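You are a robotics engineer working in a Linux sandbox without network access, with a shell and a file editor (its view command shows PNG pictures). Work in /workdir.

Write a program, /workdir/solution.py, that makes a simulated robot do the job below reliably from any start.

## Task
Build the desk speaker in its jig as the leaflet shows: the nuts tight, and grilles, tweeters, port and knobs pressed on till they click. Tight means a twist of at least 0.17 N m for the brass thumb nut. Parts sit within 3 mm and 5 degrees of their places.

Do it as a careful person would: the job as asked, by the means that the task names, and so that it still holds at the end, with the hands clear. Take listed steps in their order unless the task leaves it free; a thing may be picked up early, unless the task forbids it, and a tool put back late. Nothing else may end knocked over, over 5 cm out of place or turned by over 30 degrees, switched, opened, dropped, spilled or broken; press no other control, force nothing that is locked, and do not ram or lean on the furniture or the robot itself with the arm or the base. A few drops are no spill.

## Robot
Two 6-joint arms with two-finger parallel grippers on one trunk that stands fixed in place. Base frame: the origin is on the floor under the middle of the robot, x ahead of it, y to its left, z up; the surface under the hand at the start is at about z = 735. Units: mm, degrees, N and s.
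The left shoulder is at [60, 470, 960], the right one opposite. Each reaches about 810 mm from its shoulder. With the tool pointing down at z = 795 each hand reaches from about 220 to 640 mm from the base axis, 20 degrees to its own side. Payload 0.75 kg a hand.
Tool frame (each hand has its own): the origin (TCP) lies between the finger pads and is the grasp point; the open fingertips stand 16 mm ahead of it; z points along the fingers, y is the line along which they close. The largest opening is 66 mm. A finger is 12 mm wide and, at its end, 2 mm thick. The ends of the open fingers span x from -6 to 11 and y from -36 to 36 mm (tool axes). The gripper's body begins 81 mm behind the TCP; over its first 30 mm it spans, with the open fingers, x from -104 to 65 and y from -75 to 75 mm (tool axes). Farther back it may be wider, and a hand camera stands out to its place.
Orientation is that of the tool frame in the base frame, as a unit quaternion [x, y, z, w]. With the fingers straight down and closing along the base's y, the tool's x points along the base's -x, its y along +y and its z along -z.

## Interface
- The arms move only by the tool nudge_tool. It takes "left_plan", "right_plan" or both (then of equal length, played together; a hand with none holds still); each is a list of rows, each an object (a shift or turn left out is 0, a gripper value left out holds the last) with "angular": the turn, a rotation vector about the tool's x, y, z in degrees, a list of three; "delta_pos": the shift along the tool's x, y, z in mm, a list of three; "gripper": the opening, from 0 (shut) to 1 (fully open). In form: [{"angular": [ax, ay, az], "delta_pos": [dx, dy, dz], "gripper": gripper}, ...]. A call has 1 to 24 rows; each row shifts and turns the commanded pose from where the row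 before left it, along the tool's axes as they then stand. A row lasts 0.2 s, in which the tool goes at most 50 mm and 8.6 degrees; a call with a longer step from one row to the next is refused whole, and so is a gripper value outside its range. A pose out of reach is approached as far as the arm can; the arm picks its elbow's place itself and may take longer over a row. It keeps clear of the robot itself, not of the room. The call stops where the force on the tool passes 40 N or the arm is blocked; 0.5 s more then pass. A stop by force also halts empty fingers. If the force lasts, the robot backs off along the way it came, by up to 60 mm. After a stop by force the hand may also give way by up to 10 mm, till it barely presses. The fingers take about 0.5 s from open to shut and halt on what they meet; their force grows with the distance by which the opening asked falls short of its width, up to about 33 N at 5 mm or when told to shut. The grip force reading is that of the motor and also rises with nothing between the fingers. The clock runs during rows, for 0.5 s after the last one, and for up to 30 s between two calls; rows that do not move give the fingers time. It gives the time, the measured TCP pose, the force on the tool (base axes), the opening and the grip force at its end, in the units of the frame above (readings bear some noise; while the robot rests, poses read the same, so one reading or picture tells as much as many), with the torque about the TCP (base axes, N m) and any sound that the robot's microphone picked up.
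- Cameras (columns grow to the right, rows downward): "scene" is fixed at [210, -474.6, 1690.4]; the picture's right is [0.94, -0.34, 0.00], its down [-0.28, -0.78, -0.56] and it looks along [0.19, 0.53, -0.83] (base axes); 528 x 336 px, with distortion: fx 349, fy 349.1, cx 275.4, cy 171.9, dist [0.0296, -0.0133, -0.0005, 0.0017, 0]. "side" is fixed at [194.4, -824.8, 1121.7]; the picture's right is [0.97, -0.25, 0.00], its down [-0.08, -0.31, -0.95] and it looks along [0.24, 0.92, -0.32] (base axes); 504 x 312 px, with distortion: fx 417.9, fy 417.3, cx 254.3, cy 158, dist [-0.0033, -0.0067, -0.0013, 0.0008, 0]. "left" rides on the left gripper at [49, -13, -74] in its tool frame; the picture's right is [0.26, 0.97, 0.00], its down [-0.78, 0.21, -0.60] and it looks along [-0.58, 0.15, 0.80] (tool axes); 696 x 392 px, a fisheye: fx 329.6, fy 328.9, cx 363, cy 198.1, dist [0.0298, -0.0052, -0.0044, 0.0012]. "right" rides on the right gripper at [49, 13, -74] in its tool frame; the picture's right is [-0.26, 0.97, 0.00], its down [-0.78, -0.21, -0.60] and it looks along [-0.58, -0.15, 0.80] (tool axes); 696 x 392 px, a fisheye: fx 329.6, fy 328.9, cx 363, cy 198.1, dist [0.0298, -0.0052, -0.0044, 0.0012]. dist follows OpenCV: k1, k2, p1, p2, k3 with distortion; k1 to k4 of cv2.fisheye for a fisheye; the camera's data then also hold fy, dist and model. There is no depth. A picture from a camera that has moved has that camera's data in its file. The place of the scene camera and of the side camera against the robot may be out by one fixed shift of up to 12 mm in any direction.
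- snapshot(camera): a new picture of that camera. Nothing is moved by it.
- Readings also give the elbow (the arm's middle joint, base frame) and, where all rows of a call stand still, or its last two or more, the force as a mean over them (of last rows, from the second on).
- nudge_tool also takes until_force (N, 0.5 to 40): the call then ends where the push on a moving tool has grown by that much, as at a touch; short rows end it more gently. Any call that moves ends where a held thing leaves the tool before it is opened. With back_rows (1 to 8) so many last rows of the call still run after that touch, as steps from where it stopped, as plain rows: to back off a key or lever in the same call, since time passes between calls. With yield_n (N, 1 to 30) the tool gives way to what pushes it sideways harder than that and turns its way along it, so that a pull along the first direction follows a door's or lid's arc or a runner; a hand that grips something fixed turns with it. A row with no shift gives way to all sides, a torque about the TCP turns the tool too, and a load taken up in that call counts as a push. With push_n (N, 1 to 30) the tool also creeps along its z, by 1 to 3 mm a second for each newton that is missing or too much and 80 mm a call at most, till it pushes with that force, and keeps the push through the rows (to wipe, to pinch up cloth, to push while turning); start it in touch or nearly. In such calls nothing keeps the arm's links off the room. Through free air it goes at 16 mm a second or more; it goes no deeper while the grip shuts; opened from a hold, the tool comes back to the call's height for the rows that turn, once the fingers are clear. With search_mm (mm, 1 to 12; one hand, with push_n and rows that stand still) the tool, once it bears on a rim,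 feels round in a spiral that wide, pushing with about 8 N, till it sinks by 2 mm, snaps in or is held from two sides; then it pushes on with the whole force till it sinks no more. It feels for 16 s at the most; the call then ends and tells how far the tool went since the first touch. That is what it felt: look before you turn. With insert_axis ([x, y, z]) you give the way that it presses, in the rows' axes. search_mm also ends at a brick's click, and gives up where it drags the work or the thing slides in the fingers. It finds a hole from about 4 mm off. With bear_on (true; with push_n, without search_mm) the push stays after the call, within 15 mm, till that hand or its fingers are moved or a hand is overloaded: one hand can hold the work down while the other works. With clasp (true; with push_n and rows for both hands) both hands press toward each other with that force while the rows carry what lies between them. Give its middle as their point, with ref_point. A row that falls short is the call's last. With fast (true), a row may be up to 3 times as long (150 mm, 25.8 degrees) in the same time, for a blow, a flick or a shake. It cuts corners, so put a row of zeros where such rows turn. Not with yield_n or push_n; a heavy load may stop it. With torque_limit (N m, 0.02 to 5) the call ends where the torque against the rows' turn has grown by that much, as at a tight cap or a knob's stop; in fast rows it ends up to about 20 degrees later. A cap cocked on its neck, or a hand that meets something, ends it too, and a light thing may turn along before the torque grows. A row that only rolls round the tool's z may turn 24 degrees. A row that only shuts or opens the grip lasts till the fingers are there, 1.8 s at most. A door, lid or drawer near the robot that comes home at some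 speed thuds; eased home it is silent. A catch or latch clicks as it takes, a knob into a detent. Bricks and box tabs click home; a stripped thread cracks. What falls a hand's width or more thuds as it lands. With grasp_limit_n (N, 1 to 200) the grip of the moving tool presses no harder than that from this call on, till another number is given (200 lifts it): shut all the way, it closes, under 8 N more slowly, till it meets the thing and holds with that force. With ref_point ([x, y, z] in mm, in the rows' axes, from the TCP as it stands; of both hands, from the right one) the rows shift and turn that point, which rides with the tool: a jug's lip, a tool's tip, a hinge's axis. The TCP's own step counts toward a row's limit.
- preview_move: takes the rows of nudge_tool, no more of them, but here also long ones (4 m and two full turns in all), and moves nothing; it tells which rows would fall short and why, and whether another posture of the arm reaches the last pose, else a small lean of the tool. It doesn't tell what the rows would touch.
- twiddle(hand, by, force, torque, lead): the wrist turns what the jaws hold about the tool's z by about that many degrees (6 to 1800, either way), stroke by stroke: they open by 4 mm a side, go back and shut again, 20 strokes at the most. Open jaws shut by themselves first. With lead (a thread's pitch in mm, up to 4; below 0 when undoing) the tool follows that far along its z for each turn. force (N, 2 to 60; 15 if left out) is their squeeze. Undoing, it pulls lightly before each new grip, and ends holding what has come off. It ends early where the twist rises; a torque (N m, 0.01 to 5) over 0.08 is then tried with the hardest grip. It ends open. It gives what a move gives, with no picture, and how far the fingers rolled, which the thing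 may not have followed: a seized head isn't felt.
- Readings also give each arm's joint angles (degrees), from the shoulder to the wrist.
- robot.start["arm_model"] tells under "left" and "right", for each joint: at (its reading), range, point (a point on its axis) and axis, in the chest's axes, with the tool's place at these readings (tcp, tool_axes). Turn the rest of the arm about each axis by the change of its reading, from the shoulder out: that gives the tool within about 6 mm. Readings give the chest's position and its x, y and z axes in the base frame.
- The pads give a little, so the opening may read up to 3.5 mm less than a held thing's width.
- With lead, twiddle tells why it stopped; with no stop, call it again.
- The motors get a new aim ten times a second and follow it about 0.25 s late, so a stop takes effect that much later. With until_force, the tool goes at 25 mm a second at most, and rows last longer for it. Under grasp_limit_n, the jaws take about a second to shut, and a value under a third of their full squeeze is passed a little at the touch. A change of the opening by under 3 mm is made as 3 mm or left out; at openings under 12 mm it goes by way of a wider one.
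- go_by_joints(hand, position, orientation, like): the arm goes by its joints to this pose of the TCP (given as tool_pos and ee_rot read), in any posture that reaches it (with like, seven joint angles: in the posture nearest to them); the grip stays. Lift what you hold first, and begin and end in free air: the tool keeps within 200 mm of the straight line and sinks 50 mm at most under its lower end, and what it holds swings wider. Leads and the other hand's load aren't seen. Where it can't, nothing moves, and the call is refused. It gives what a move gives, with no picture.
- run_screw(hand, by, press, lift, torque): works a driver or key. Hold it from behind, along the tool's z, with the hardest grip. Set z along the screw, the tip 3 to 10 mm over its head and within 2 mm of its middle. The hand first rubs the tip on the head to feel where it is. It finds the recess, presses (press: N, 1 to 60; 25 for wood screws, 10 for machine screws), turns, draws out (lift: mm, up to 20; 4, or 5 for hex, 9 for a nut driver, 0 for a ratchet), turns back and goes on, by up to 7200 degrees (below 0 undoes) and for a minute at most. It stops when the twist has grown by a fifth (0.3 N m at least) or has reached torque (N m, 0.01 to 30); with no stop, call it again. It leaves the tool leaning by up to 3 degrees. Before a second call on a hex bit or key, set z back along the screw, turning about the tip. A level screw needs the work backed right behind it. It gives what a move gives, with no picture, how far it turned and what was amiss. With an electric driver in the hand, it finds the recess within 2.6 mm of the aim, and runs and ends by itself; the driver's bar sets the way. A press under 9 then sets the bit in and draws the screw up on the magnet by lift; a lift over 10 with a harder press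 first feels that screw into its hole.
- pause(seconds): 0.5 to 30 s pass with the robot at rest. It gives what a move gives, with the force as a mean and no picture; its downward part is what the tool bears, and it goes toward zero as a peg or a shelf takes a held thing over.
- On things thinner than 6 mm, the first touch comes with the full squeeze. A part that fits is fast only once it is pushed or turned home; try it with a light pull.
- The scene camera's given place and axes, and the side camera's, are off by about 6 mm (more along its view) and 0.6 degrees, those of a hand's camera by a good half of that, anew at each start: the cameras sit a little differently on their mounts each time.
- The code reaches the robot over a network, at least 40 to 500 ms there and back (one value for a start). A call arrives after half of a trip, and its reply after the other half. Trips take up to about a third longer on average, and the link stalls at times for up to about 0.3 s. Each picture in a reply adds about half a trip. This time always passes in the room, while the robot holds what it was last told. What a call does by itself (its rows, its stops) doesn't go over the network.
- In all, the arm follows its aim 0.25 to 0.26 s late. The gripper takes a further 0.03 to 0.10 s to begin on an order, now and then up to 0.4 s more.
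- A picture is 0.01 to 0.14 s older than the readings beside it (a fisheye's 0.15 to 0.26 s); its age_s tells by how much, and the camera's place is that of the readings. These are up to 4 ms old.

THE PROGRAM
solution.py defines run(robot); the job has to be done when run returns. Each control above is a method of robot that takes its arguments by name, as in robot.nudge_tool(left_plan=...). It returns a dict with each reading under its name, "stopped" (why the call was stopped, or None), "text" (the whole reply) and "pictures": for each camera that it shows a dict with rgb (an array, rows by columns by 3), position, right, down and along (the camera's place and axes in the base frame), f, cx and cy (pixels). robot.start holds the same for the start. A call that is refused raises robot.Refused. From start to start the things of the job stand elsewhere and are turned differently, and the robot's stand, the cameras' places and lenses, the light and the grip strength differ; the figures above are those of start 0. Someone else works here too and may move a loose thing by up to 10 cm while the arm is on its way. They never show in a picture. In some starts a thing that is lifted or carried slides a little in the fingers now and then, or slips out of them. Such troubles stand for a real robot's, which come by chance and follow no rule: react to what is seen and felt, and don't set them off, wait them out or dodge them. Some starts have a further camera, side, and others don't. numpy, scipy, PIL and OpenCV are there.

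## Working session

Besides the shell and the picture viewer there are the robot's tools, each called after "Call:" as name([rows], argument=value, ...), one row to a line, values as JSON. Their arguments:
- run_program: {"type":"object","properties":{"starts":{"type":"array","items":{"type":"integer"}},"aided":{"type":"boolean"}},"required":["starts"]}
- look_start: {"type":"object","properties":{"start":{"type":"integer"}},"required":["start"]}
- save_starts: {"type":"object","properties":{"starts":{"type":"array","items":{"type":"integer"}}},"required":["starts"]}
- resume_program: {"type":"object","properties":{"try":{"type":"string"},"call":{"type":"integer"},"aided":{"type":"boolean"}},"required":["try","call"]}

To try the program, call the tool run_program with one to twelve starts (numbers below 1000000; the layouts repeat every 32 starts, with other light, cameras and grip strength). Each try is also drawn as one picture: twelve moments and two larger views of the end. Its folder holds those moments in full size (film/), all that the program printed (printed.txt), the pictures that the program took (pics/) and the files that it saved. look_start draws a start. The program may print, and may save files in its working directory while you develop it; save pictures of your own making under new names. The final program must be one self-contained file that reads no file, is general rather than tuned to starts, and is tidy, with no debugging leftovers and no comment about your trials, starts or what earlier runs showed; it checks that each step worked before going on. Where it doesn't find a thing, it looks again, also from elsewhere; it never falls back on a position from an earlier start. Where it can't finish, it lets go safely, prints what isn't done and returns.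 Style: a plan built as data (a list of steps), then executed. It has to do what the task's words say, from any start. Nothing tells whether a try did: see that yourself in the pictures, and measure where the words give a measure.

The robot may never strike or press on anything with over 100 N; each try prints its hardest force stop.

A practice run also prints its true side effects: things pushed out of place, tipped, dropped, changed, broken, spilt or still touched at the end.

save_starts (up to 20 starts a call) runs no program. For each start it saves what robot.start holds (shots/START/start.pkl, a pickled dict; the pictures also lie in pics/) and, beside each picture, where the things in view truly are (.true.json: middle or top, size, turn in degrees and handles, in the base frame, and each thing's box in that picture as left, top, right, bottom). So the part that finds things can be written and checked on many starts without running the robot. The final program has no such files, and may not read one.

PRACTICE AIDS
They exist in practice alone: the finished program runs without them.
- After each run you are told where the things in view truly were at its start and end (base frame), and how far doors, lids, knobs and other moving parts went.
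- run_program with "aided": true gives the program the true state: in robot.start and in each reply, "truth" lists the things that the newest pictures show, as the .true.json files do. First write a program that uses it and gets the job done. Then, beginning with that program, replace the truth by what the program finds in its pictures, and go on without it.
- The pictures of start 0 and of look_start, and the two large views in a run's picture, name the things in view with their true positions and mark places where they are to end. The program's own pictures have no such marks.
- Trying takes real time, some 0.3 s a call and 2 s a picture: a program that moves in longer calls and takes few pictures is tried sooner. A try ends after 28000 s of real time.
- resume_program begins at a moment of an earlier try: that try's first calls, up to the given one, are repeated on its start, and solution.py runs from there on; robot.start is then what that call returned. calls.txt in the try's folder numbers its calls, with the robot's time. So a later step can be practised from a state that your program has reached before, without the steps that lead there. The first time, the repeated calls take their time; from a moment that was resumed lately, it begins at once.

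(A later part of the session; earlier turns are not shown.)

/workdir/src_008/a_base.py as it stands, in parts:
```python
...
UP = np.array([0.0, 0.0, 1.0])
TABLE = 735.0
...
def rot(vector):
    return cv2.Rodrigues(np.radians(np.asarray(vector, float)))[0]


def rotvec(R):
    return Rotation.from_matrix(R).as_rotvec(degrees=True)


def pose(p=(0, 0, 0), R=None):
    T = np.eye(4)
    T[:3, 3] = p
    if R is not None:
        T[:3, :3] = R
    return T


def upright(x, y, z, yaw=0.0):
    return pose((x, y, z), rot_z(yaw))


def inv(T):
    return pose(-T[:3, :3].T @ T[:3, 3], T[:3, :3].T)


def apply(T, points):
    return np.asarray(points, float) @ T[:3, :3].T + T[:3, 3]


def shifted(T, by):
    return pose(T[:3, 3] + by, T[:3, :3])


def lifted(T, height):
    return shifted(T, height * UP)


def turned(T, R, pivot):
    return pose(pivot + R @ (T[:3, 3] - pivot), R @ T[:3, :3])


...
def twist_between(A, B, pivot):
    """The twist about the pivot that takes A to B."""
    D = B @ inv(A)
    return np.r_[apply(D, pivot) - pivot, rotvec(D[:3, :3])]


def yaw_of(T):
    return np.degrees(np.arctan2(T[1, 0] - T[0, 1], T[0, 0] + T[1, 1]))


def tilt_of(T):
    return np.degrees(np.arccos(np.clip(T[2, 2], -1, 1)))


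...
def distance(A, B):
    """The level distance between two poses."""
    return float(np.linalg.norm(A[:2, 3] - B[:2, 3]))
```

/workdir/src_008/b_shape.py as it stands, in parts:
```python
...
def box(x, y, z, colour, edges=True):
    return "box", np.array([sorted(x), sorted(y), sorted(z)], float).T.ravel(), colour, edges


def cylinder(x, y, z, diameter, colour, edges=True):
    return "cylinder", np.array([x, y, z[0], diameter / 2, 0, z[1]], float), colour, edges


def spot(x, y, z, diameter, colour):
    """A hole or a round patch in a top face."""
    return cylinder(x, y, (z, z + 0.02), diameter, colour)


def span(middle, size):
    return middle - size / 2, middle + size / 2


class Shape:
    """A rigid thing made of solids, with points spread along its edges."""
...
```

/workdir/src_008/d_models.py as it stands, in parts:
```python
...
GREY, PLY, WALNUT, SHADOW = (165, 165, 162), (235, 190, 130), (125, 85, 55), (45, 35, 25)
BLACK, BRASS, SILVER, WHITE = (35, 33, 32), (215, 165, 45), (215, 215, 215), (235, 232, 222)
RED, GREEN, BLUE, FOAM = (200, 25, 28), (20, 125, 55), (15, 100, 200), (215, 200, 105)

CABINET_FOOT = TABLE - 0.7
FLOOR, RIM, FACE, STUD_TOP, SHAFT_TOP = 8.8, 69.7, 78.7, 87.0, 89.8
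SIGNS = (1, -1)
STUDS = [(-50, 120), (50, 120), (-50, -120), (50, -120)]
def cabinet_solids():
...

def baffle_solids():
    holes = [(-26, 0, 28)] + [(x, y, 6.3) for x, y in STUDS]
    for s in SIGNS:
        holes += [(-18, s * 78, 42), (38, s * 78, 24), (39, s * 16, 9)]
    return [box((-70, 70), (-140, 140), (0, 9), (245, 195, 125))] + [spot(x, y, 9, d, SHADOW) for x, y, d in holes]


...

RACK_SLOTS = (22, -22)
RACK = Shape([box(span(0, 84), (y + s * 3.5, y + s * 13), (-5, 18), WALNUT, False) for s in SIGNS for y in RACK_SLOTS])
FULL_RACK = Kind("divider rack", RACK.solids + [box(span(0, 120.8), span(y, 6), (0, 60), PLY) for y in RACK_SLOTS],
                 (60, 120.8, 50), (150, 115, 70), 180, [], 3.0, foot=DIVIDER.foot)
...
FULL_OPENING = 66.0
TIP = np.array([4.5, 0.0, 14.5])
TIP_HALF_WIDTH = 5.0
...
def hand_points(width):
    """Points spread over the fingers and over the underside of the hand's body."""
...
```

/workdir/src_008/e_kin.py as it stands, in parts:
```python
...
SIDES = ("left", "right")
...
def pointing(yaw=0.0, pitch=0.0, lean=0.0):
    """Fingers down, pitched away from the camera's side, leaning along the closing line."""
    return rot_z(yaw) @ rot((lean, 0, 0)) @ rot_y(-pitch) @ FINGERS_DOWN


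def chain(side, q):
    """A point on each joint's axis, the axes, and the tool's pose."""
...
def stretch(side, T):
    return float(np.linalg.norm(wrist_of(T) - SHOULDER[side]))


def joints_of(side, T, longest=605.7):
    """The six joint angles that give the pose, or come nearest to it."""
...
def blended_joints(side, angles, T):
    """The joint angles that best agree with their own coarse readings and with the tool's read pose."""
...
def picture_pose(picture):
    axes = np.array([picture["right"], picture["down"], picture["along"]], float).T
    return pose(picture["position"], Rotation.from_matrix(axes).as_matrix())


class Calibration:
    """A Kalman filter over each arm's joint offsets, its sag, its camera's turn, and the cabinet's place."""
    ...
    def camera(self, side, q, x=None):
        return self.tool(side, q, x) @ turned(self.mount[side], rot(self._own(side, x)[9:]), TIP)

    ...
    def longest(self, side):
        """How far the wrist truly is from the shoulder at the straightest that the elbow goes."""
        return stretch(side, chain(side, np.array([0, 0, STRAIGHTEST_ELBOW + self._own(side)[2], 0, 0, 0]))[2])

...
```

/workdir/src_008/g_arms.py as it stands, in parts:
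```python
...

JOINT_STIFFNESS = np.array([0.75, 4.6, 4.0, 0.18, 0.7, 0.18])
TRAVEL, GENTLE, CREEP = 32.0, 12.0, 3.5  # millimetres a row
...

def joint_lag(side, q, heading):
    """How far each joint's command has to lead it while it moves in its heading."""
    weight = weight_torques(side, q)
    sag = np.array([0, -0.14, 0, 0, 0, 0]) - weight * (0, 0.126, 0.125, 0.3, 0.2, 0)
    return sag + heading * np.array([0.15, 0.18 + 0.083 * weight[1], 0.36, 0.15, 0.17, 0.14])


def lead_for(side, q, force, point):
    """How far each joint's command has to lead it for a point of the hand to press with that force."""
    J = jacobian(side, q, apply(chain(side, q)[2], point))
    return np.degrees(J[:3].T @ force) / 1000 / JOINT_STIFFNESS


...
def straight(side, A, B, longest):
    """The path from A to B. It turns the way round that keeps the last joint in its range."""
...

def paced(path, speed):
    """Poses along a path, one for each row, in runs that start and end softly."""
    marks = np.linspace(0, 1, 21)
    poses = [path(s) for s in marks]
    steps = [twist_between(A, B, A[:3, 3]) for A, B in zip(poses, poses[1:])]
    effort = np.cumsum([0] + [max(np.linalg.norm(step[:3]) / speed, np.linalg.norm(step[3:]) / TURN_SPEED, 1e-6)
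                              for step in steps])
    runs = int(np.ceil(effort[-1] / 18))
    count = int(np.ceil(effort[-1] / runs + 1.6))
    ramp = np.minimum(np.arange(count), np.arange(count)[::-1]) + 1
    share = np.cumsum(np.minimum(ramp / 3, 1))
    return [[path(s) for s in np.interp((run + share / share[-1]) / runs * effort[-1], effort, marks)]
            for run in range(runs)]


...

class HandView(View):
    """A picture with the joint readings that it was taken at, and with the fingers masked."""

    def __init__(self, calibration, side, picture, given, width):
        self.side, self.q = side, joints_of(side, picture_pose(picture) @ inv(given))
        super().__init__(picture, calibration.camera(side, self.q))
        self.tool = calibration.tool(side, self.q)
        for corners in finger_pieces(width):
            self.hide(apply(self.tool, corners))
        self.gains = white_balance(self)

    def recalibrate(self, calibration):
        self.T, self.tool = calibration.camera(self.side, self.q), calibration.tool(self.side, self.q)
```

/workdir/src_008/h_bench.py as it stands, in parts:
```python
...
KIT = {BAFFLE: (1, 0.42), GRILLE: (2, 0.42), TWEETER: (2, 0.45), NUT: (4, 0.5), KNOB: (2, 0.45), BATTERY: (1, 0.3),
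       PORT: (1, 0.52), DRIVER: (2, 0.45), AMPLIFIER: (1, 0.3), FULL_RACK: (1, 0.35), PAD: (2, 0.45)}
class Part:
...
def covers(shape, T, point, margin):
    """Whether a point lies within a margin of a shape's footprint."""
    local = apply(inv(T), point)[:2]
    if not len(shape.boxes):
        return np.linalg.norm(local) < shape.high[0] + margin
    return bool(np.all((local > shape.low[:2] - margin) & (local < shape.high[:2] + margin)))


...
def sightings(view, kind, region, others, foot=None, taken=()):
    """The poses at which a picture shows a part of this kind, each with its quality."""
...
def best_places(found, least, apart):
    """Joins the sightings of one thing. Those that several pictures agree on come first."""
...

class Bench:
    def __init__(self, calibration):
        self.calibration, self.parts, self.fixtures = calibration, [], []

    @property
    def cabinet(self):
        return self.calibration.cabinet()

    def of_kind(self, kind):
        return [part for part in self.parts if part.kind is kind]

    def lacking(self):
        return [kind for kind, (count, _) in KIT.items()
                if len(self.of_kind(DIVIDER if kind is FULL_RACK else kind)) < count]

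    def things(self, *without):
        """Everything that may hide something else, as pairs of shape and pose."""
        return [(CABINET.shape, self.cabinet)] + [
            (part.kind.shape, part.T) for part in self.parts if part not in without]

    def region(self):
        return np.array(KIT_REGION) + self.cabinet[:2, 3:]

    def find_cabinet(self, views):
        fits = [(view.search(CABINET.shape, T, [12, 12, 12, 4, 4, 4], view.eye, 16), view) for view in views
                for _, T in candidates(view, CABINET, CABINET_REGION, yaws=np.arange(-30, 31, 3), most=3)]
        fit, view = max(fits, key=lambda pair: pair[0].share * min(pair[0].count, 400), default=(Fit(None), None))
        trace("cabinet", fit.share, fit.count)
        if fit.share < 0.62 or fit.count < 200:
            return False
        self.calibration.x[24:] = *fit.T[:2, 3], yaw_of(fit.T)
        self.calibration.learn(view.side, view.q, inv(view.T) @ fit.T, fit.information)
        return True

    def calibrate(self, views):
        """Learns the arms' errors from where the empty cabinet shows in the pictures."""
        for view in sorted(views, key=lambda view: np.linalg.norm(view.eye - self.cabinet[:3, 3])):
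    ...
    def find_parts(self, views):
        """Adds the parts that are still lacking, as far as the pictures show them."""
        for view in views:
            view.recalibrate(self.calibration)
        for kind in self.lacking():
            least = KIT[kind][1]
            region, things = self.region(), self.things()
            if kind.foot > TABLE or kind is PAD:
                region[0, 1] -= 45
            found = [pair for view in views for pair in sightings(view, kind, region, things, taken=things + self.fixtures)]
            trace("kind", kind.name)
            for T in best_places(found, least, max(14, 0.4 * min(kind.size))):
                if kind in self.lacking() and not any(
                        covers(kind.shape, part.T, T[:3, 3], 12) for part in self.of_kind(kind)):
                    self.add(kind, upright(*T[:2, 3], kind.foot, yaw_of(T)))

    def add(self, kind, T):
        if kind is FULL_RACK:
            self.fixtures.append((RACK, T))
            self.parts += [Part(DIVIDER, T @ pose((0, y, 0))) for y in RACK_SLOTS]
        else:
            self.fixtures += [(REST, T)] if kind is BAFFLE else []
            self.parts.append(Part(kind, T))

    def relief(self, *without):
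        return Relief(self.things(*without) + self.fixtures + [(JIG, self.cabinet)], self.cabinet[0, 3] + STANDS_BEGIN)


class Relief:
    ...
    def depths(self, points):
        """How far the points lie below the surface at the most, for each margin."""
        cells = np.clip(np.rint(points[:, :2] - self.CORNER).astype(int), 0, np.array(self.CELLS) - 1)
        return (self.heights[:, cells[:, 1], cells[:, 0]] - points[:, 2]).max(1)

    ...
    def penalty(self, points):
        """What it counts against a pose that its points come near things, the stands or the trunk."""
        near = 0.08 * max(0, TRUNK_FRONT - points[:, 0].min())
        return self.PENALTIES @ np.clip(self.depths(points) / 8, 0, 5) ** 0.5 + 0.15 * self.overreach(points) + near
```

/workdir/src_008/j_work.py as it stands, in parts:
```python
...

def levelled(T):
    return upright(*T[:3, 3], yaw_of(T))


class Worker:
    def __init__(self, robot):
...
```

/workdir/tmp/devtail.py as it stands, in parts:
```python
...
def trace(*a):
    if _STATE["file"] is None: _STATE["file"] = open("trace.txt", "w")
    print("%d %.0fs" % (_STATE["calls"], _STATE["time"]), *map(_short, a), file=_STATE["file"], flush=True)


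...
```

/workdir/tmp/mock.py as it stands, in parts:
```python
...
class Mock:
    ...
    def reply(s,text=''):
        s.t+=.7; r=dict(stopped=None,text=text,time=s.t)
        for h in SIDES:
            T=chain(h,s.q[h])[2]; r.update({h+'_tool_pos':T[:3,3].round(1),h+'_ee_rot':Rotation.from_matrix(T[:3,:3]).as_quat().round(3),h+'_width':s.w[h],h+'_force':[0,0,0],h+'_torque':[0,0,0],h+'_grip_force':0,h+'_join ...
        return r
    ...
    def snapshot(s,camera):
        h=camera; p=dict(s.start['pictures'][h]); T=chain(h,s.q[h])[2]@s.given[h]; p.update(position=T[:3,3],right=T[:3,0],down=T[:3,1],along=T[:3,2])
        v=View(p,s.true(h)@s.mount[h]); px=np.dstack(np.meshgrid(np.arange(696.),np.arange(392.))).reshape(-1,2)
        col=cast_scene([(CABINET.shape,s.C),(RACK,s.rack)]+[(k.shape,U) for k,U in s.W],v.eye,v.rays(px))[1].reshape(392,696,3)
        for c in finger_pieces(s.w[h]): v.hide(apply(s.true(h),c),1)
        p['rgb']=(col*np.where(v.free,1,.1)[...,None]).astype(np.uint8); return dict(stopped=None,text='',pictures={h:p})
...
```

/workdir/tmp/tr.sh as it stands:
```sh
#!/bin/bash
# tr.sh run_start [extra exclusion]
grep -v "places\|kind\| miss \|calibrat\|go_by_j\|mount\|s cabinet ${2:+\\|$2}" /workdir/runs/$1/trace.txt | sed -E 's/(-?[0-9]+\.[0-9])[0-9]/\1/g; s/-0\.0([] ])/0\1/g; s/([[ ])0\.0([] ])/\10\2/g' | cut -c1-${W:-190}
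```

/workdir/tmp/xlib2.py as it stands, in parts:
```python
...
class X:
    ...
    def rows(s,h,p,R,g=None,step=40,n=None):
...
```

```bash
cd /workdir; W=150 bash tmp/tr.sh 008_start2 | head -42 | grep "LEG\|lower\|press\|SAID\|check"; cat runs/008_start2/printed.txt; ls runs/008_start2 | tr '\n' ' '
```

```text
18 31s LEG amplifier 3.1 True left 24 [366.9 28.6 735.0] (13.2 [0 -24.0 0]) [557.2 81.9 743.1] (-59.9 [0 -24.0 0])
26 79s SAID nudge_tool stopped in row 5 (left hand): the held thing left the tool; the commanded pose is now the measured one stopped in row 5 (left h
39 98s lower 4.5 4.2 [0.2 1.3 -4.2 0.1 0 0.1] [1.7 -1.4 2.6] 0.0
40 100s lower -2.0 -0.8 [0.4 1.5 0.8 0.1 0 0.2] [1.6 -1.0 2.7] 0.0
44 105s check amplifier 0.1 30 [0 0.4 0.8 0.6 0.3 -1.0]
44 105s LEG baffle 9.9 True left 0 [458.6 409.0 755.0] (-89.9 [0 0.0 0]) [528.2 81.9 804.0] (-89.9 [0 0.0 0])
62 135s lower 15.5 18.9 [-1.4 1.1 -18.9 0.4 0 0.0] [0.4 -0.5 1.6] 30.8
71 148s lower 15.5 18.3 [-1.8 0.7 -18.3 0 0.6 0.1] [1.3 -0.9 2.7] 30.8
80 160s lower 15.5 16.6 [0.1 -0.5 -16.6 -0.4 0.5 0.3] [2.4 -2.2 0.4] 30.8
81 162s lower 4 5.7 [-0.3 -0.1 -5.7 -0.3 0.6 0] [0.7 -0.8 1.1] 30.8
82 164s lower -2.0 3.1 [-0.5 0.3 -3.1 -0.3 0.6 0] [-0.2 0 11.4] 30.8
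86 169s check baffle 0.9 259 [1.6 -0.8 0.5 -0.1 0.1 0.1]
86 169s LEG knob 8.2 False right 0 [580.5 -226.8 735.0] (-30.0 [0 0.0 0]) [363.2 -60.0 735.0] (60.0 [0 0.0 0])
105 203s lower -2.5 1.0 [1.7 -2.2 -1.0 0 -0.2 -0.1] [-4.9 -6.8 6.8] 19.5
107 206s LEG knob 2.8 True left 16 [363.2 -60.0 735.0] (-75.0 [0 -16.0 0]) [567.2 98.0 814.0] (-29.9 [0 -16.0 0])
the fingers missed the port
robot 445 s, real 1214 s, 252 calls
calls.txt film film.png log.pkl o0021_sight.jpg o0030_host.jpg o0032_host.jpg o0044_check.jpg o0044_host.jpg o0046_sight.jpg o0054_host.jpg o0056_host.jpg o0086_check.jpg o0089_sight.jpg o0111_sight.jpg o0122_host.jpg o0124_host.jpg o0152_check.jpg o0152_host.jpg o0155_sight.jpg o0173_sight.jpg o0184_host.jpg o0186_host.jpg o0222_check.jpg o0222_host.jpg o0225_sight.jpg o0242_sight.jpg pics printed.txt solution.py trace.txt 
```

```bash
cd /workdir/src && python - <<'EOF'
import re
s=open('d_models.py').read()
a=s.index('def baffle_solids():'); b=s.index('RACK_SLOTS =')
new='''def baffle_solids(z=0.0):
    holes = [(-26, 0, 28)] + [(x, y, 6.3) for x, y in STUDS]
    for s in SIGNS:
        holes += [(-18, s * 78, 42), (38, s * 78, 24), (39, s * 16, 9)]
    return [box((-70, 70), (-140, 140), (z, z + 9), (245, 195, 125))] + [
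        spot(x, y, z + 9, diameter, SHADOW) for x, y, diameter in holes]


def closed_cabinet_solids():
    return [box((-70, 70), (-140, 140), (0, RIM), WALNUT), *baffle_solids(RIM),
            *[cylinder(x, y, (FACE, STUD_TOP), 5, SILVER) for x, y in STUDS],
            *[cylinder(39, s * 16, (FACE, SHAFT_TOP - 1), 6, STEEL) for s in SIGNS]]


def amplifier_solids():
    solids = [box(span(0, 44.4), span(0, 56.8), (0, 1.6), GREEN), box((-19.1, -5.1), span(0, 21.6), (1.6, 20.5), BLACK)]
    for s in SIGNS:
        solids += [box(span(8, 17.3), span(s * 16, 15.3), (1.6, 24.55), (60, 130, 85), False),
                   box(span(8, 17.3), span(s * 16, 15.3), (24.55, 24.6), WHITE),
                   cylinder(8, s * 16, (24.6, 78.5), 6, STEEL), spot(8, s * 16, 80.5, 4.2, WHITE),
                   spot(-15, s * 21, 1.6, 4.3, (75, 85, 72))]
    return solids


PITCHES = (0, 8, 16, 24, 32, 40, -10, -20, -30)


class Grip:
    """Where the fingertips go on a part, and how the hand may be turned there."""

    def __init__(self, point, width, yaws=(0,), leans=(0,), pitches=PITCHES):
        self.point, self.width = np.array(point, float), width
        self.turns = [(yaw, pitch, lean) for yaw in yaws for pitch in pitches for lean in leans]

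    def tool(self, yaw, pitch, lean):
        """The tool's pose in the part's axes, with the fingertips' lowest corner at the grip's height."""
        R = pointing(yaw, pitch, lean)
        return pose(self.point + TIP_HALF_WIDTH * abs(R[2, 0]) * UP - R @ TIP, R)


class Kind:
    """A sort of part.

    outline: the height and size of its plainest rim. period: the least turn that leaves it the same.
    foot: the height that it lies at in the kit. crisp: whether its edges tell how far away it is.
    rim: the opening at which the fingertips bear on its rim, to press it home."""

    def __init__(self, name, solids, outline, colour, period, grips, spacing=2.0,
                 foot=TABLE, weight=0.3, squeeze=200, crisp=True, rim=None):
        self.name, self.shape, self.colour = name, Shape(solids, spacing), np.array(colour, float)
        self.level, self.size, self.period, self.grips = outline[0], outline[1:], period, grips
        self.foot, self.weight, self.squeeze, self.crisp, self.rim = foot, weight, squeeze, crisp, rim
        self.round = len(self.size) == 1
        self.height = self.shape.high[2]
        self.radius = self.size[0] / 2 if self.round else float(np.hypot(*self.shape.high[:2]))
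        self.middle = self.height / 2 * UP


def round_kind(name, solids, level, diameter, colour, grip_height, rim=None):
    return Kind(name, solids, (level, diameter), colour, 15, [Grip((0, 0, grip_height), diameter)], 1.5, rim=rim)


CABINET = Kind("cabinet", cabinet_solids(), (RIM, 140, 280), (150, 110, 70), 180, [], 3.0)
CLOSED_CABINET = Shape(closed_cabinet_solids())
BAFFLE = Kind("baffle", baffle_solids(), (9, 140, 280), PLY, 360,
              [Grip((-53.8, 0, -1), 32.5, (90, -90), pitches=(0, 8, 16, 24, 30))], 3.0, foot=TABLE + 20, weight=2.0)
AMPLIFIER = Kind("amplifier", amplifier_solids(), (1.6, 44.4, 56.8), (70, 125, 85), 360,
                 [Grip((8, 0, 12), 47.4, (0, 180))])
BATTERY = Kind("battery", [box(span(0, 34.7), span(0, 63.2), (1, 18.3), BLUE),
                           box(span(0, 16.4), span(0, 50.8), (18.3, 18.6), WHITE)],
               (17, 37, 66), (100, 150, 210), 180, [Grip((0, 0, 9), 37, (90,))], weight=0.9)
DIVIDER = Kind("divider", [box(span(0, 119.6), span(0, 5.6), (0, 60), PLY)], (60, 120.8, 6), PLY, 180,
               [Grip((x, 0, 43), 6) for x in (0, 15, -15, 30, -30)], foot=TABLE + 5, crisp=False)
PAD = Kind("pad", [box(span(0, 76.8), span(0, 45), (0, 28), FOAM)], (28, 78, 46), FOAM, 180,
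           [Grip((x, 0, 18), 46, leans=(-3, 0, 3)) for x in (0, 14, -14)], 3.0, weight=0.0, squeeze=6, crisp=False)
NUT = round_kind("nut", [cylinder(0, 0, (0, 3), 10, BRASS, False), cylinder(0, 0, (3, 12.2), 24.5, BRASS),
                         spot(0, 0, 12.2, 6, SHADOW)], 12.2, 24.5, BRASS, 3.0)
DRIVER = round_kind("driver", [cylinder(0, 0, (0, 11), 32, BLACK), cylinder(0, 0, (11, 16), 33, BLACK, False),
                               cylinder(0, 0, (16, 21), 38, BLACK, False), cylinder(0, 0, (21, 29.2), 51.5, SILVER)],
                    29.2, 51.5, SILVER, 22.0)
GRILLE = round_kind("grille", [cylinder(0, 0, (0, 14.2), 58, (45, 45, 45))], 14.2, 58, (60, 60, 60), 5.0, rim=50)
TWEETER = round_kind("tweeter", [cylinder(0, 0, (0, 10.5), 23, BLACK), cylinder(0, 0, (10.5, 19), 32.3, SILVER),
                                 spot(0, 0, 19, 21.4, (70, 68, 68))], 19, 32.3, (130, 130, 130), 11.5, rim=27)
PORT = round_kind("port", [cylinder(0, 0, (0, 35.4), 27.4, BLACK), cylinder(0, 0, (35.4, 42.1), 39, (50, 48, 46)),
                           spot(0, 0, 42.1, 26.9, (12, 12, 12))], 42.1, 39, BLACK, 35.5, rim=31)
KNOB = round_kind("knob", [cylinder(0, 0, (0, 15.5), 20.2, RED)], 15.5, 20.2, RED, 5.0, rim=8)

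'''
s=s[:a]+new+s[b:]
s=s.replace('RED, GREEN, BLUE, FOAM = (200, 25, 28), (20, 125, 55), (15, 100, 200), (215, 200, 105)','RED, GREEN, BLUE, FOAM = (200, 25, 28), (20, 125, 55), (15, 100, 200), (215, 200, 105)\nSTEEL = (150, 155, 147)')
s=s.replace('TIP = np.array([4.5, 0.0, 14.5])','TIP = np.array([4.5, 0.0, 15.0])')
open('d_models.py','w').write(s)

s=open('g_arms.py').read()
a=s.index('JOINT_STIFFNESS'); b=s.index('def joint_lag')
s=s[:a]+'''JOINT_STIFFNESS = np.array([0.75, 4.6, 4.0, 0.18, 0.7, 0.18])  # N m a degree
TRAVEL, GENTLE, CREEP = 32.0, 12.0, 3.5  # millimetres a row
TURN_SPEED = 6.5  # degrees a row
MOST_ROWS = 24
NO_FORCE = np.zeros(3)


class Trouble(Exception):
    """Something did not go as planned."""


class Lost(Trouble):
    """A part is not where it was thought to be."""


'''+s[b:]
a=s.index('def paced'); b=s.index('class HandView')
s=s[:a]+'''def paced(path, speed, turn_speed=TURN_SPEED):
    """Poses along a path, one for each row, in runs that start and end softly."""
    marks = np.linspace(0, 1, 21)
    poses = [path(s) for s in marks]
    steps = [twist_between(A, B, A[:3, 3]) for A, B in zip(poses, poses[1:])]
    effort = np.cumsum([0] + [max(np.linalg.norm(step[:3]) / speed, np.linalg.norm(step[3:]) / turn_speed, 1e-6)
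                              for step in steps])
    runs = int(np.ceil(effort[-1] / 18))
    count = int(np.ceil(effort[-1] / runs + 1.6))
    ramp = np.minimum(np.arange(count), np.arange(count)[::-1]) + 1
    share = np.cumsum(np.minimum(ramp / 3, 1))
    return [[path(s) for s in np.interp((run + share / share[-1]) / runs * effort[-1], effort, marks)]
            for run in range(runs)]


class Motion:
    """The rows of one hand's move. Each joint's command leads it by its friction, its sag and the force to be borne."""

    def __init__(self, arms, side, fast=False):
        self.arms, self.side, self.fast, self.rows = arms, side, fast, []
        self.aim, self.reached, self.heading = arms.aim[side], arms.joints(side), np.zeros(6)

    def to(self, T, force=NO_FORCE, point=TIP):
        """Takes the tool to a true pose, where a point of the hand presses with a force."""
        side, (weight, middle) = self.side, self.arms.load[self.side]
        q = self.arms.calibration.joints(side, T)
        push = lead_for(side, q, force, point)
        moving = np.abs(q - self.reached) > 0.025
        self.heading = np.where(moving, np.sign(q - self.reached), np.where(np.abs(push) > 0.4, np.sign(push), self.heading))
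        self.reached = np.where(moving, q, self.reached)
        goal = chain(side, q + joint_lag(side, q, self.heading) + lead_for(side, q, weight * UP, middle) + push)[2]
        step = twist_between(self.aim, goal, self.aim[:3, 3])
        count = int(max(np.linalg.norm(step[:3]) / 49, np.linalg.norm(step[3:]) / 8.5) / (3 if self.fast else 1)) + 1
        for left in range(count, 0, -1):
            step = inv(self.aim) @ goal
            shift, turn = np.round(step[:3, 3] / left, 1), np.round(rotvec(step[:3, :3]) / left, 2)
            self.rows.append({"delta_pos": shift.tolist(), "angular": turn.tolist()})
            self.aim = self.aim @ pose(shift, rot(turn))
        return self

    def through(self, poses, force=NO_FORCE, point=TIP):
        for T in poses:
            self.to(T, force, point)
        return self

    def grip(self, opening, wait=True):
        """Sets the opening, in a row of its own or along with the first one."""
        if wait:
            self.rows.append({})
        self.rows[-1 if wait else 0]["gripper"] = float(np.clip(opening / FULL_OPENING, 0, 1))
        return self

    def rest(self, count):
        self.rows += [{} for _ in range(count)]
        return self


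class Arms:
    """Keeps the arms' readings and commands, and takes the hands to true poses."""

    def __init__(self, robot):
        self.robot, self.reply = robot, robot.start
        self.calibration = Calibration()
        self.given = {side: inv(self.reading(side)) @ picture_pose(robot.start["pictures"][side]) for side in SIDES}
        self.aim = {side: self.reading(side) for side in SIDES}
        self.anchored = dict.fromkeys(SIDES, False)
        self.load = dict.fromkeys(SIDES, (0.0, TIP))
        self.gripped = dict.fromkeys(SIDES)
        self.snaps = 0

    def reading(self, side):
        return pose(self.reply[side + "_tool_pos"], Rotation.from_quat(self.reply[side + "_ee_rot"]).as_matrix())

    def joints(self, side):
        return blended_joints(side, self.reply[side + "_joint angles"], self.reading(side))

    def tool(self, side):
        return self.calibration.tool(side, self.joints(side))

    def width(self, side):
        return float(self.reply[side + "_width"])

    def twist(self, side):
        """The clockwise torque about the upright that the last joint is bearing."""
        along = self.reading(side)[:3, 2]
        return float(np.dot(self.reply[side + "_torque"], along) / along[2])

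    def call(self, control, **arguments):
        try:
            self.reply = getattr(self.robot, control)(**arguments)
        except self.robot.Refused as refusal:
            raise Trouble(f"{control} was refused: {refusal}") from refusal
        self.snaps += "snap" in self.reply["text"] or "click" in self.reply["text"]

    def anchor(self, side):
        """Puts the command at a known pose after a stop has moved it. The hand has to be in free air."""
        if not self.anchored[side]:
            q = self.joints(side)
            T = chain(side, q + joint_lag(side, q, np.zeros(6)))[2]
            position, orientation = T[:3, 3].round(1), Rotation.from_matrix(T[:3, :3]).as_quat().round(3)
            self.call("go_by_joints", hand=side, position=position.tolist(), orientation=orientation.tolist(),
                      like=list(self.reply[side + "_joint angles"]))
            self.aim[side], self.anchored[side] = pose(position, Rotation.from_quat(orientation).as_matrix()), True

    def play(self, *motions, **options):
        """Runs the hands' motions together. Tells whether all rows ran."""
        length = max(len(motion.rows) for motion in motions)
        if any(motion.fast for motion in motions):
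            options["fast"] = True
        for motion in motions:
            self.aim[motion.side] = motion.rest(length - len(motion.rows)).aim
        for first in range(0, length, MOST_ROWS):
            self.call("nudge_tool", **options, **{
                motion.side + "_plan": motion.rows[first:first + MOST_ROWS] for motion in motions})
            stopped = self.reply["stopped"] or "out of reach" in self.reply["text"]
            for side in (motion.side for motion in motions):
                if stopped:
                    self.aim[side], self.anchored[side] = self.reading(side), False
                if self.gripped[side] and self.width(side) < 0.6 * self.gripped[side]:
                    self.unload(side)
                    raise Lost("it slipped out of the fingers")
            if stopped:
                return False
        return True

    def unload(self, side):
        self.load[side], self.gripped[side] = (0.0, TIP), None

    def path(self, side, A, B):
        return straight(side, A, B, self.calibration.longest(side))

    def follow(self, side, path, speed, opening=None, rest=0, force=NO_FORCE, point=TIP):
        runs = paced(path, speed)
        for run in runs:
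            motion = Motion(self, side).through(run, force, point).rest(rest if run is runs[-1] else 0)
            if not self.play(motion if opening is None else motion.grip(opening, wait=False)):
                return False
        return True

    def go(self, side, T, speed=TRAVEL, **options):
        """Moves a hand straight to a true pose. Tells whether nothing stopped it."""
        return self.follow(side, self.path(side, self.tool(side), T), speed, **options)

    def go_both(self, goals, rest=0):
        self.play(*[Motion(self, side).through(sum(paced(self.path(side, self.tool(side), goal), TRAVEL), [])).rest(rest)
                    for side, goal in goals.items()])

    def rise(self, side, height, speed=GENTLE, **options):
        return self.go(side, lifted(self.tool(side), height), speed, **options)

    def press(self, side, forces, point):
        """Bears down at a point of the hand, harder by stages till something snaps. Tells whether it did."""
        snaps, last = self.snaps, 2.0
        for force in forces:
            here, motion = self.tool(side), Motion(self, side)
            for share in np.linspace(last, force, int((force - last) / 2.5) + 2)[1:]:
                motion.to(here, -share * UP, point)
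            ran, last = self.play(motion.rest(2)), force
            trace("press", force, twist_between(here, self.tool(side), apply(here, point)), self.reply[side + "_force"])
            if self.snaps > snaps or not ran:
                break
        if ran:
            here, motion = self.tool(side), Motion(self, side)
            for share in np.linspace(last, 0, int(last / 5) + 2)[1:]:
                motion.to(here, -share * UP, point)
            self.play(motion.rest(1))
        return self.snaps > snaps

    def look(self, side):
        """A picture of a hand's camera. The hand has to be at rest."""
        try:
            picture = self.robot.snapshot(camera=side)["pictures"][side]
        except self.robot.Refused as refusal:
            raise Trouble(f"no picture: {refusal}") from refusal
        return HandView(self.calibration, side, picture, self.given[side], self.width(side))


'''+s[b:]
open('g_arms.py','w').write(s)
EOF
cd /workdir; python - <<'EOF'
import pickle
L=pickle.load(open('runs/008_start23/log.pkl','rb'))
for l in L:
    if l.get('name')=='snapshot': print(l['reply'].keys()); print(l['reply']['text']); print(l['reply']['pictures']); break
for l in L:
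    if 'reply' in l and l['reply'].get('stopped'): print(l['reply']['stopped']); print(l['reply']['text']); print()
L=pickle.load(open('runs/008_start9/log.pkl','rb'))
for l in L:
    if l.get('name')=='twiddle': print(l['kw'], l['reply']['right_torque'], l['reply']['right_ee_rot'])
EOF
```

```text
dict_keys(['stopped', 'text', 'taken', 'pictures'])
taken
{'left': {'position': array([ 322. ,  278.7, 1118.6]), 'right': array([-0.2487,  0.9667,  0.0601]), 'down': array([0.8958, 0.206 , 0.3939]), 'along': array([ 0.3683,  0.1518, -0.9172]), 'f': 329.6, 'cx': 363.0, 'cy': 198.1, 'fy': 328.9, 'dist': array([ 0.0298, -0.0052, -0.0044,  0.0012]), 'model': 'fisheye', 'age_s': 0.197}}
stopped in row 6 (left hand): the force on the tool passed its limit at 40 N (the readings are from after the stop); the commanded pose is now the measured one
time: 470.4
left_tool_pos: [469.0, 150.4, 829.0]
left_ee_rot: [0.269, 0.963, -0.004, 0.029]
left_force: [-4.7, 3.2, 0.0]
left_mean force: [6.68, -3.11, 38.21]
left_torque: [-0.12, -0.19, 0.0]
left_width: 31.1
left_grip_force: 25.9
left_joint angles: [38.3, 39.2, 0.0, 75.7, -0.8, 61.9, 7.4]
left_elbow: [245.1, 323.9, 1155.1]
right_tool_pos: [323.4, -439.5, 1005.8]
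right_ee_rot: [0.007, 1.0, -0.029, -0.008]
right_force: [0.8, -0.5, -0.3]
right_mean force: [1.32, 0.49, -0.32]
right_torque: [0.02, 0.0, -0.02]
right_width: 37.1
right_grip_force: 0.1
right_joint angles: [8.9, -15.7, 0.0, 117.2, -3.1, 80.0, 10.2]
right_elbow: [35.9, -473.9, 1265.0]
left joints allow a turn about the tool's z of: [180.0, -160.0]
chest position: [-0.1, 0.1, 960.1]
chest axes: [[1.0, 0.0, 0.0], [0.0, 1.0, 0.0], [0.0, 0.0, 1.0]]
stops so far: 1, the hardest at 40 N
stopped in row 6 (left hand): the force on the tool passed its limit at 40 N (the readings are from after the stop); the commanded pose is now the measured one

{'hand': 'right', 'by': 360, 'force': 12, 'torque': 0.22, 'lead': 1.0} [-0.24, 0.03, 0.04] [0.903, 0.428, -0.018, -0.041]
{'hand': 'right', 'by': 360, 'force': 12, 'torque': 0.22, 'lead': 1.0} [-0.25, 0.09, 0.01] [0.904, 0.425, -0.019, -0.048]
{'hand': 'right', 'by': 360, 'force': 12, 'torque': 0.22, 'lead': 1.0} [0.14, -0.08, 0.0] [0.518, 0.853, 0.006, -0.061]
{'hand': 'right', 'by': 360, 'force': 12, 'torque': 0.22, 'lead': 1.0} [-0.1, 0.05, -0.01] [0.853, 0.519, -0.021, -0.053]
{'hand': 'right', 'by': 360, 'force': 12, 'torque': 0.22, 'lead': 1.0} [-0.04, -0.05, 0.03] [0.8, 0.598, -0.016, -0.051]
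{'hand': 'right', 'by': 360, 'force': 12, 'torque': 0.22, 'lead': 1.0} [-0.17, 0.08, 0.03] [0.793, 0.607, -0.015, -0.049]
{'hand': 'right', 'by': 360, 'force': 12, 'torque': 0.22, 'lead': 1.0} [0.14, -0.23, 0.03] [0.787, 0.615, -0.014, -0.046]
{'hand': 'right', 'by': 360, 'force': 12, 'torque': 0.22, 'lead': 1.0} [0.15, -0.08, -0.02] [0.793, 0.607, -0.014, -0.048]
{'hand': 'right', 'by': 360, 'force': 12, 'torque': 0.22, 'lead': 1.0} [-0.25, -0.01, 0.02] [0.905, 0.421, -0.023, -0.056]
{'hand': 'right', 'by': 360, 'force': 12, 'torque': 0.22, 'lead': 1.0} [-0.28, 0.04, 0.08] [0.906, 0.418, -0.023, -0.062]
{'hand': 'right', 'by': 360, 'force': 12, 'torque': 0.22, 'lead': 1.0} [0.06, -0.15, 0.01] [0.813, 0.579, -0.01, -0.063]
{'hand': 'right', 'by': 360, 'force': 12, 'torque': 0.22, 'lead': 1.0} [0.01, -0.05, -0.12] [-0.141, 0.988, 0.053, -0.044]
```

```bash
cd /workdir/src && python - <<'EOF'
s=open('g_arms.py').read()
s=s.replace('''                if self.gripped[side] and self.width(side) < 0.6 * self.gripped[side]:
''','''                if self.gripped[side] and (self.width(side) < 0.6 * self.gripped[side]
                                           or "left the tool" in self.reply["text"]):
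''')
open('g_arms.py','w').write(s)

s=open('h_bench.py').read()
a=s.index('class Bench:'); b=s.index('    def region(self):')
s=s[:a]+'''class Bench:
    def __init__(self, calibration):
        self.calibration, self.parts, self.fixtures, self.host = calibration, [], [], CABINET.shape

    @property
    def cabinet(self):
        return self.calibration.cabinet()

    def loose(self, kind):
        return [part for part in self.parts if part.kind is kind and not part.fitted]

    def lacking(self):
        return [kind for kind, (count, _) in KIT.items()
                if len(self.loose(DIVIDER if kind is FULL_RACK else kind)) < count]

    def others(self, *without):
        """The parts as pairs of shape and pose."""
        return [(part.kind.shape, part.T) for part in self.parts if part not in without]

    def things(self, *without):
        return [(self.host, self.cabinet), *self.others(*without)]

    def mark_fitted(self, part):
        """Once the baffle is on, it and what it covers count as the cabinet."""
        part.fitted = True
        if part.kind is BAFFLE:
            self.host, self.parts = CLOSED_CABINET, [part for part in self.parts if not part.fitted]

'''+s[b:]
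s=s.replace('for part in self.of_kind(kind)):','for part in self.loose(kind)):')
s=s.replace('''    def add(self, kind, T):''','''    def find_stray(self, view, kind, near):
        """Adds a part that the picture shows about a place: on the table, on its stand, or in or on the cabinet."""
        things, region = self.things(), near[:2, None] + (-150, 150)
        found = [pair for foot in {TABLE, kind.foot}
                 for pair in sightings(view, kind, region, things, foot, things + self.fixtures * (foot == TABLE))]
        inner = CABINET_FOOT + (FACE if self.host is CLOSED_CABINET else FLOOR)
        found += [(score, T) for score, T in sightings(view, kind, region, things, inner, things[1:])
                  if covers(self.host, self.cabinet, T[:3, 3], 0)]
        places = best_places(found, KIT.get(kind, KIT[FULL_RACK])[1], 14)
        self.parts += [Part(kind, levelled(T)) for T in places[:1]]
        return bool(places)

    def add(self, kind, T):''')
open('h_bench.py','w').write(s)

s=open('a_base.py').read()
s=s.replace('''def tilt_of(T):''','''def levelled(T):
    return upright(*T[:3, 3], yaw_of(T))


def tilt_of(T):''')
open('a_base.py','w').write(s)
EOF
cat > i_plan.py <<'EOF'

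# ---------------------------------------------------------------------------------------------
# Choosing how to hold a part, and by which way it gets to its place
# ---------------------------------------------------------------------------------------------

PICK_SLACK, RELEASE_SLACK = 11.0, 6.0
RELAY_COST = 5.0
LONGEST_STROKE = 240


class Slant:
    """A turn of a part about its lowest corner, with a shift that keeps that corner off the walls."""

    def __init__(self, corner, turn, shift):
        self.corner, self.turn, self.shift = (np.array(vector, float) for vector in (corner, turn, shift))

    def pose(self, turn=1.0, shift=1.0):
        return shifted(turned(pose(), rot(turn * self.turn), self.corner), shift * self.shift)


SQUARE = Slant((0, 0, 0), (0, 0, 0), (0, 0, 0))


class Step:
    """A part and its seat in the cabinet's axes.

    entry: how far over the seat it may first touch. finish: how it is fixed there.
    release: how it lies in the seat when it is let go. slant: how it is held to get one corner in first.
    hover: where it is held for the first look, from its first touch. stop: another seat to change grip in."""

    def __init__(self, kind, seat, entry=0.0, finish="set_down", release=SQUARE, slant=SQUARE, hover=(0, 0, 9), stop=None):
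        self.kind, self.entry, self.finish, self.slant, self.hover = kind, entry, finish, slant, np.array(hover, float)
        self.seat = pose(seat) if np.ndim(seat) == 1 else seat
        self.release = self.seat @ release.pose()
        self.stop = stop and Step(kind, stop, entry, finish, release, slant, hover)

    def approach(self, cabinet):
        return shifted(cabinet @ self.release @ self.slant.pose(), self.entry * UP + self.hover)


class Hold:
    """A hand on a part. G is the tool's pose in the part's axes; stroke is how far it can turn the part in its seat."""

    def __init__(self, side, grip, turn):
        self.side, self.grip, self.pitch, self.G, self.stroke = side, grip, turn[1], grip.tool(*turn), 0


class Leg:
    """One carry, to a step's seat. At each end the part counts as turned within its symmetry as the hold needs."""

    def __init__(self, cost, hold=None, step=None, first_turn=None, last_turn=None):
        self.cost, self.hold, self.step, self.first_turn, self.last_turn = cost, hold, step, first_turn, last_turn


def posture_cost(side, T, longest):
    """What it counts against a pose that the arm is near its limits there."""
    spare = longest - stretch(side, T)
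    if spare < 2:
        return np.inf
    _, lift, elbow, roll, bend, spin = joints_of(side, T)
    if lift > 65 or elbow > 165 or abs(roll) > 115 or not 24 < bend < 118 or abs(spin) > 158:
        return np.inf
    return max(0, 16 - spare) / 6 + max(0, 50 - bend) / 12 + (spin / 110) ** 2


def shortlist(table):
    """The two cheapest holds for each arm and pitch, the cheapest first."""
    holds = []
    for hold in sorted(table, key=lambda hold: table[hold][0]):
        if sum((other.side, other.pitch) == (hold.side, hold.pitch) for other in holds) < 2:
            holds.append(hold)
    return holds


class Planner:
    """Its tables give, for each hold that works at a place, the cost and the part's best turn for it."""

    def __init__(self, bench, part):
        self.bench, self.part, self.kind, self.relief = bench, part, part.kind, bench.relief(part)
        self.longest = {side: bench.calibration.longest(side) for side in SIDES}
        self.turns = [upright(0, 0, 0, -yaw) for yaw in range(0, 360, self.kind.period)]
        self.points = {slack: hand_points(min(FULL_OPENING, self.kind.grips[0].width + slack))
                       for slack in (PICK_SLACK, RELEASE_SLACK)}

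    def cost(self, hold, T, approach, slack, bound=np.inf):
        cost = posture_cost(hold.side, approach @ hold.G, self.longest[hold.side]) + 0.05 * max(hold.pitch, -2 * hold.pitch)
        if cost >= bound or np.isinf(posture_cost(hold.side, T @ hold.G, self.longest[hold.side])):
            return np.inf
        return cost + self.relief.penalty(apply(T @ hold.G, self.points[slack]))

    def table(self, holds, T, approach, slack):
        table = {}
        for hold in holds:
            for turn in self.turns:
                bound = table.get(hold, (np.inf,))[0]
                cost = self.cost(hold, T @ turn, approach @ turn, slack, bound)
                if cost < bound:
                    table[hold] = cost, turn
        return table

    def taking(self, holds, T):
        return self.table(holds, T, lifted(T, self.kind.height + 10), PICK_SLACK)

    def giving(self, holds, step):
        cabinet = self.bench.cabinet
        if step.finish == "screw_on":
            return self.turning(holds, cabinet @ step.release, step.approach(cabinet))
        return self.table(holds, cabinet @ step.release, step.approach(cabinet), RELEASE_SLACK)

    def turning(self, holds, T, approach):
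        """For a nut, the best turn is the one from which the hand can go on clockwise the farthest."""
        table = {}
        for hold in holds:
            costs = [self.cost(hold, T @ turn, approach @ turn, PICK_SLACK) for turn in self.turns] * 2
            spins = [joints_of(hold.side, T @ turn @ hold.G)[5] for turn in self.turns] * 2
            for first, turn in enumerate(self.turns):
                for last in range(first + 1, first + LONGEST_STROKE // self.kind.period + 1):
                    if abs(spins[last] - spins[last - 1]) > 60:
                        break
                    stroke = (last - first) * self.kind.period
                    cost = max(costs[first:last + 1]) + 500 / stroke
                    if cost < table.get(hold, (np.inf,))[0]:
                        table[hold], hold.stroke = (cost, turn), stroke
        return table

    def table_stops(self):
        """Free places on the table between the arms where the part may be put down for a while."""
        if self.kind.foot > TABLE:
            return []
        cabinet = self.bench.cabinet
        angle = np.linspace(0, 2 * np.pi, 24, False)
        disc = np.vstack([r * np.c_[np.cos(angle), np.sin(angle), 0 * angle]
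                          for r in np.linspace(0, self.kind.radius, 5)])
        spots = [upright(cabinet[0, 3] - back, aside, TABLE) for aside in sorted(range(-200, 201, 20), key=abs)
                 for back in (190, 165, 140, 115)]
        chosen = []
        for T in spots:
            if all(distance(T, U) > 30 for U in chosen) and self.relief.depths(apply(T, disc))[-1] < 0:
                chosen.append(T)
        return [Step(self.kind, inv(cabinet) @ T @ upright(0, 0, 0, yaw), hover=(0, 0, 16))
                for T in chosen[:12] for yaw in range(0, self.kind.period, 30)]

    def first_leg(self, step):
        """The first carry of the best way to a step's seat, straight or by a stop where the grip is changed."""
        holds = [Hold(side, grip, turn) for side in SIDES for grip in self.kind.grips for turn in grip.turns]
        taking, giving = self.taking(holds, self.part.T), self.giving(holds, step)
        best = min((Leg(taking[hold][0] + giving[hold][0], hold, step, taking[hold][1], giving[hold][1])
                    for hold in taking if hold in giving), key=lambda leg: leg.cost, default=Leg(np.inf))
        first, second = shortlist(taking), shortlist(giving)
        if first and second and best.cost > taking[first[0]][0] + giving[second[0]][0] + RELAY_COST:
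            for stop in [step.stop] * bool(step.stop) + self.table_stops():
                again = self.taking(second, self.bench.cabinet @ stop.seat)
                onward = RELAY_COST + min((again[hold][0] + giving[hold][0] for hold in again), default=np.inf)
                for hold, (cost, turn) in self.giving(first, stop).items():
                    if taking[hold][0] + cost + onward < best.cost:
                        best = Leg(taking[hold][0] + cost + onward, hold, stop, taking[hold][1], turn)
        return best
EOF
```

```text
(no output)
```

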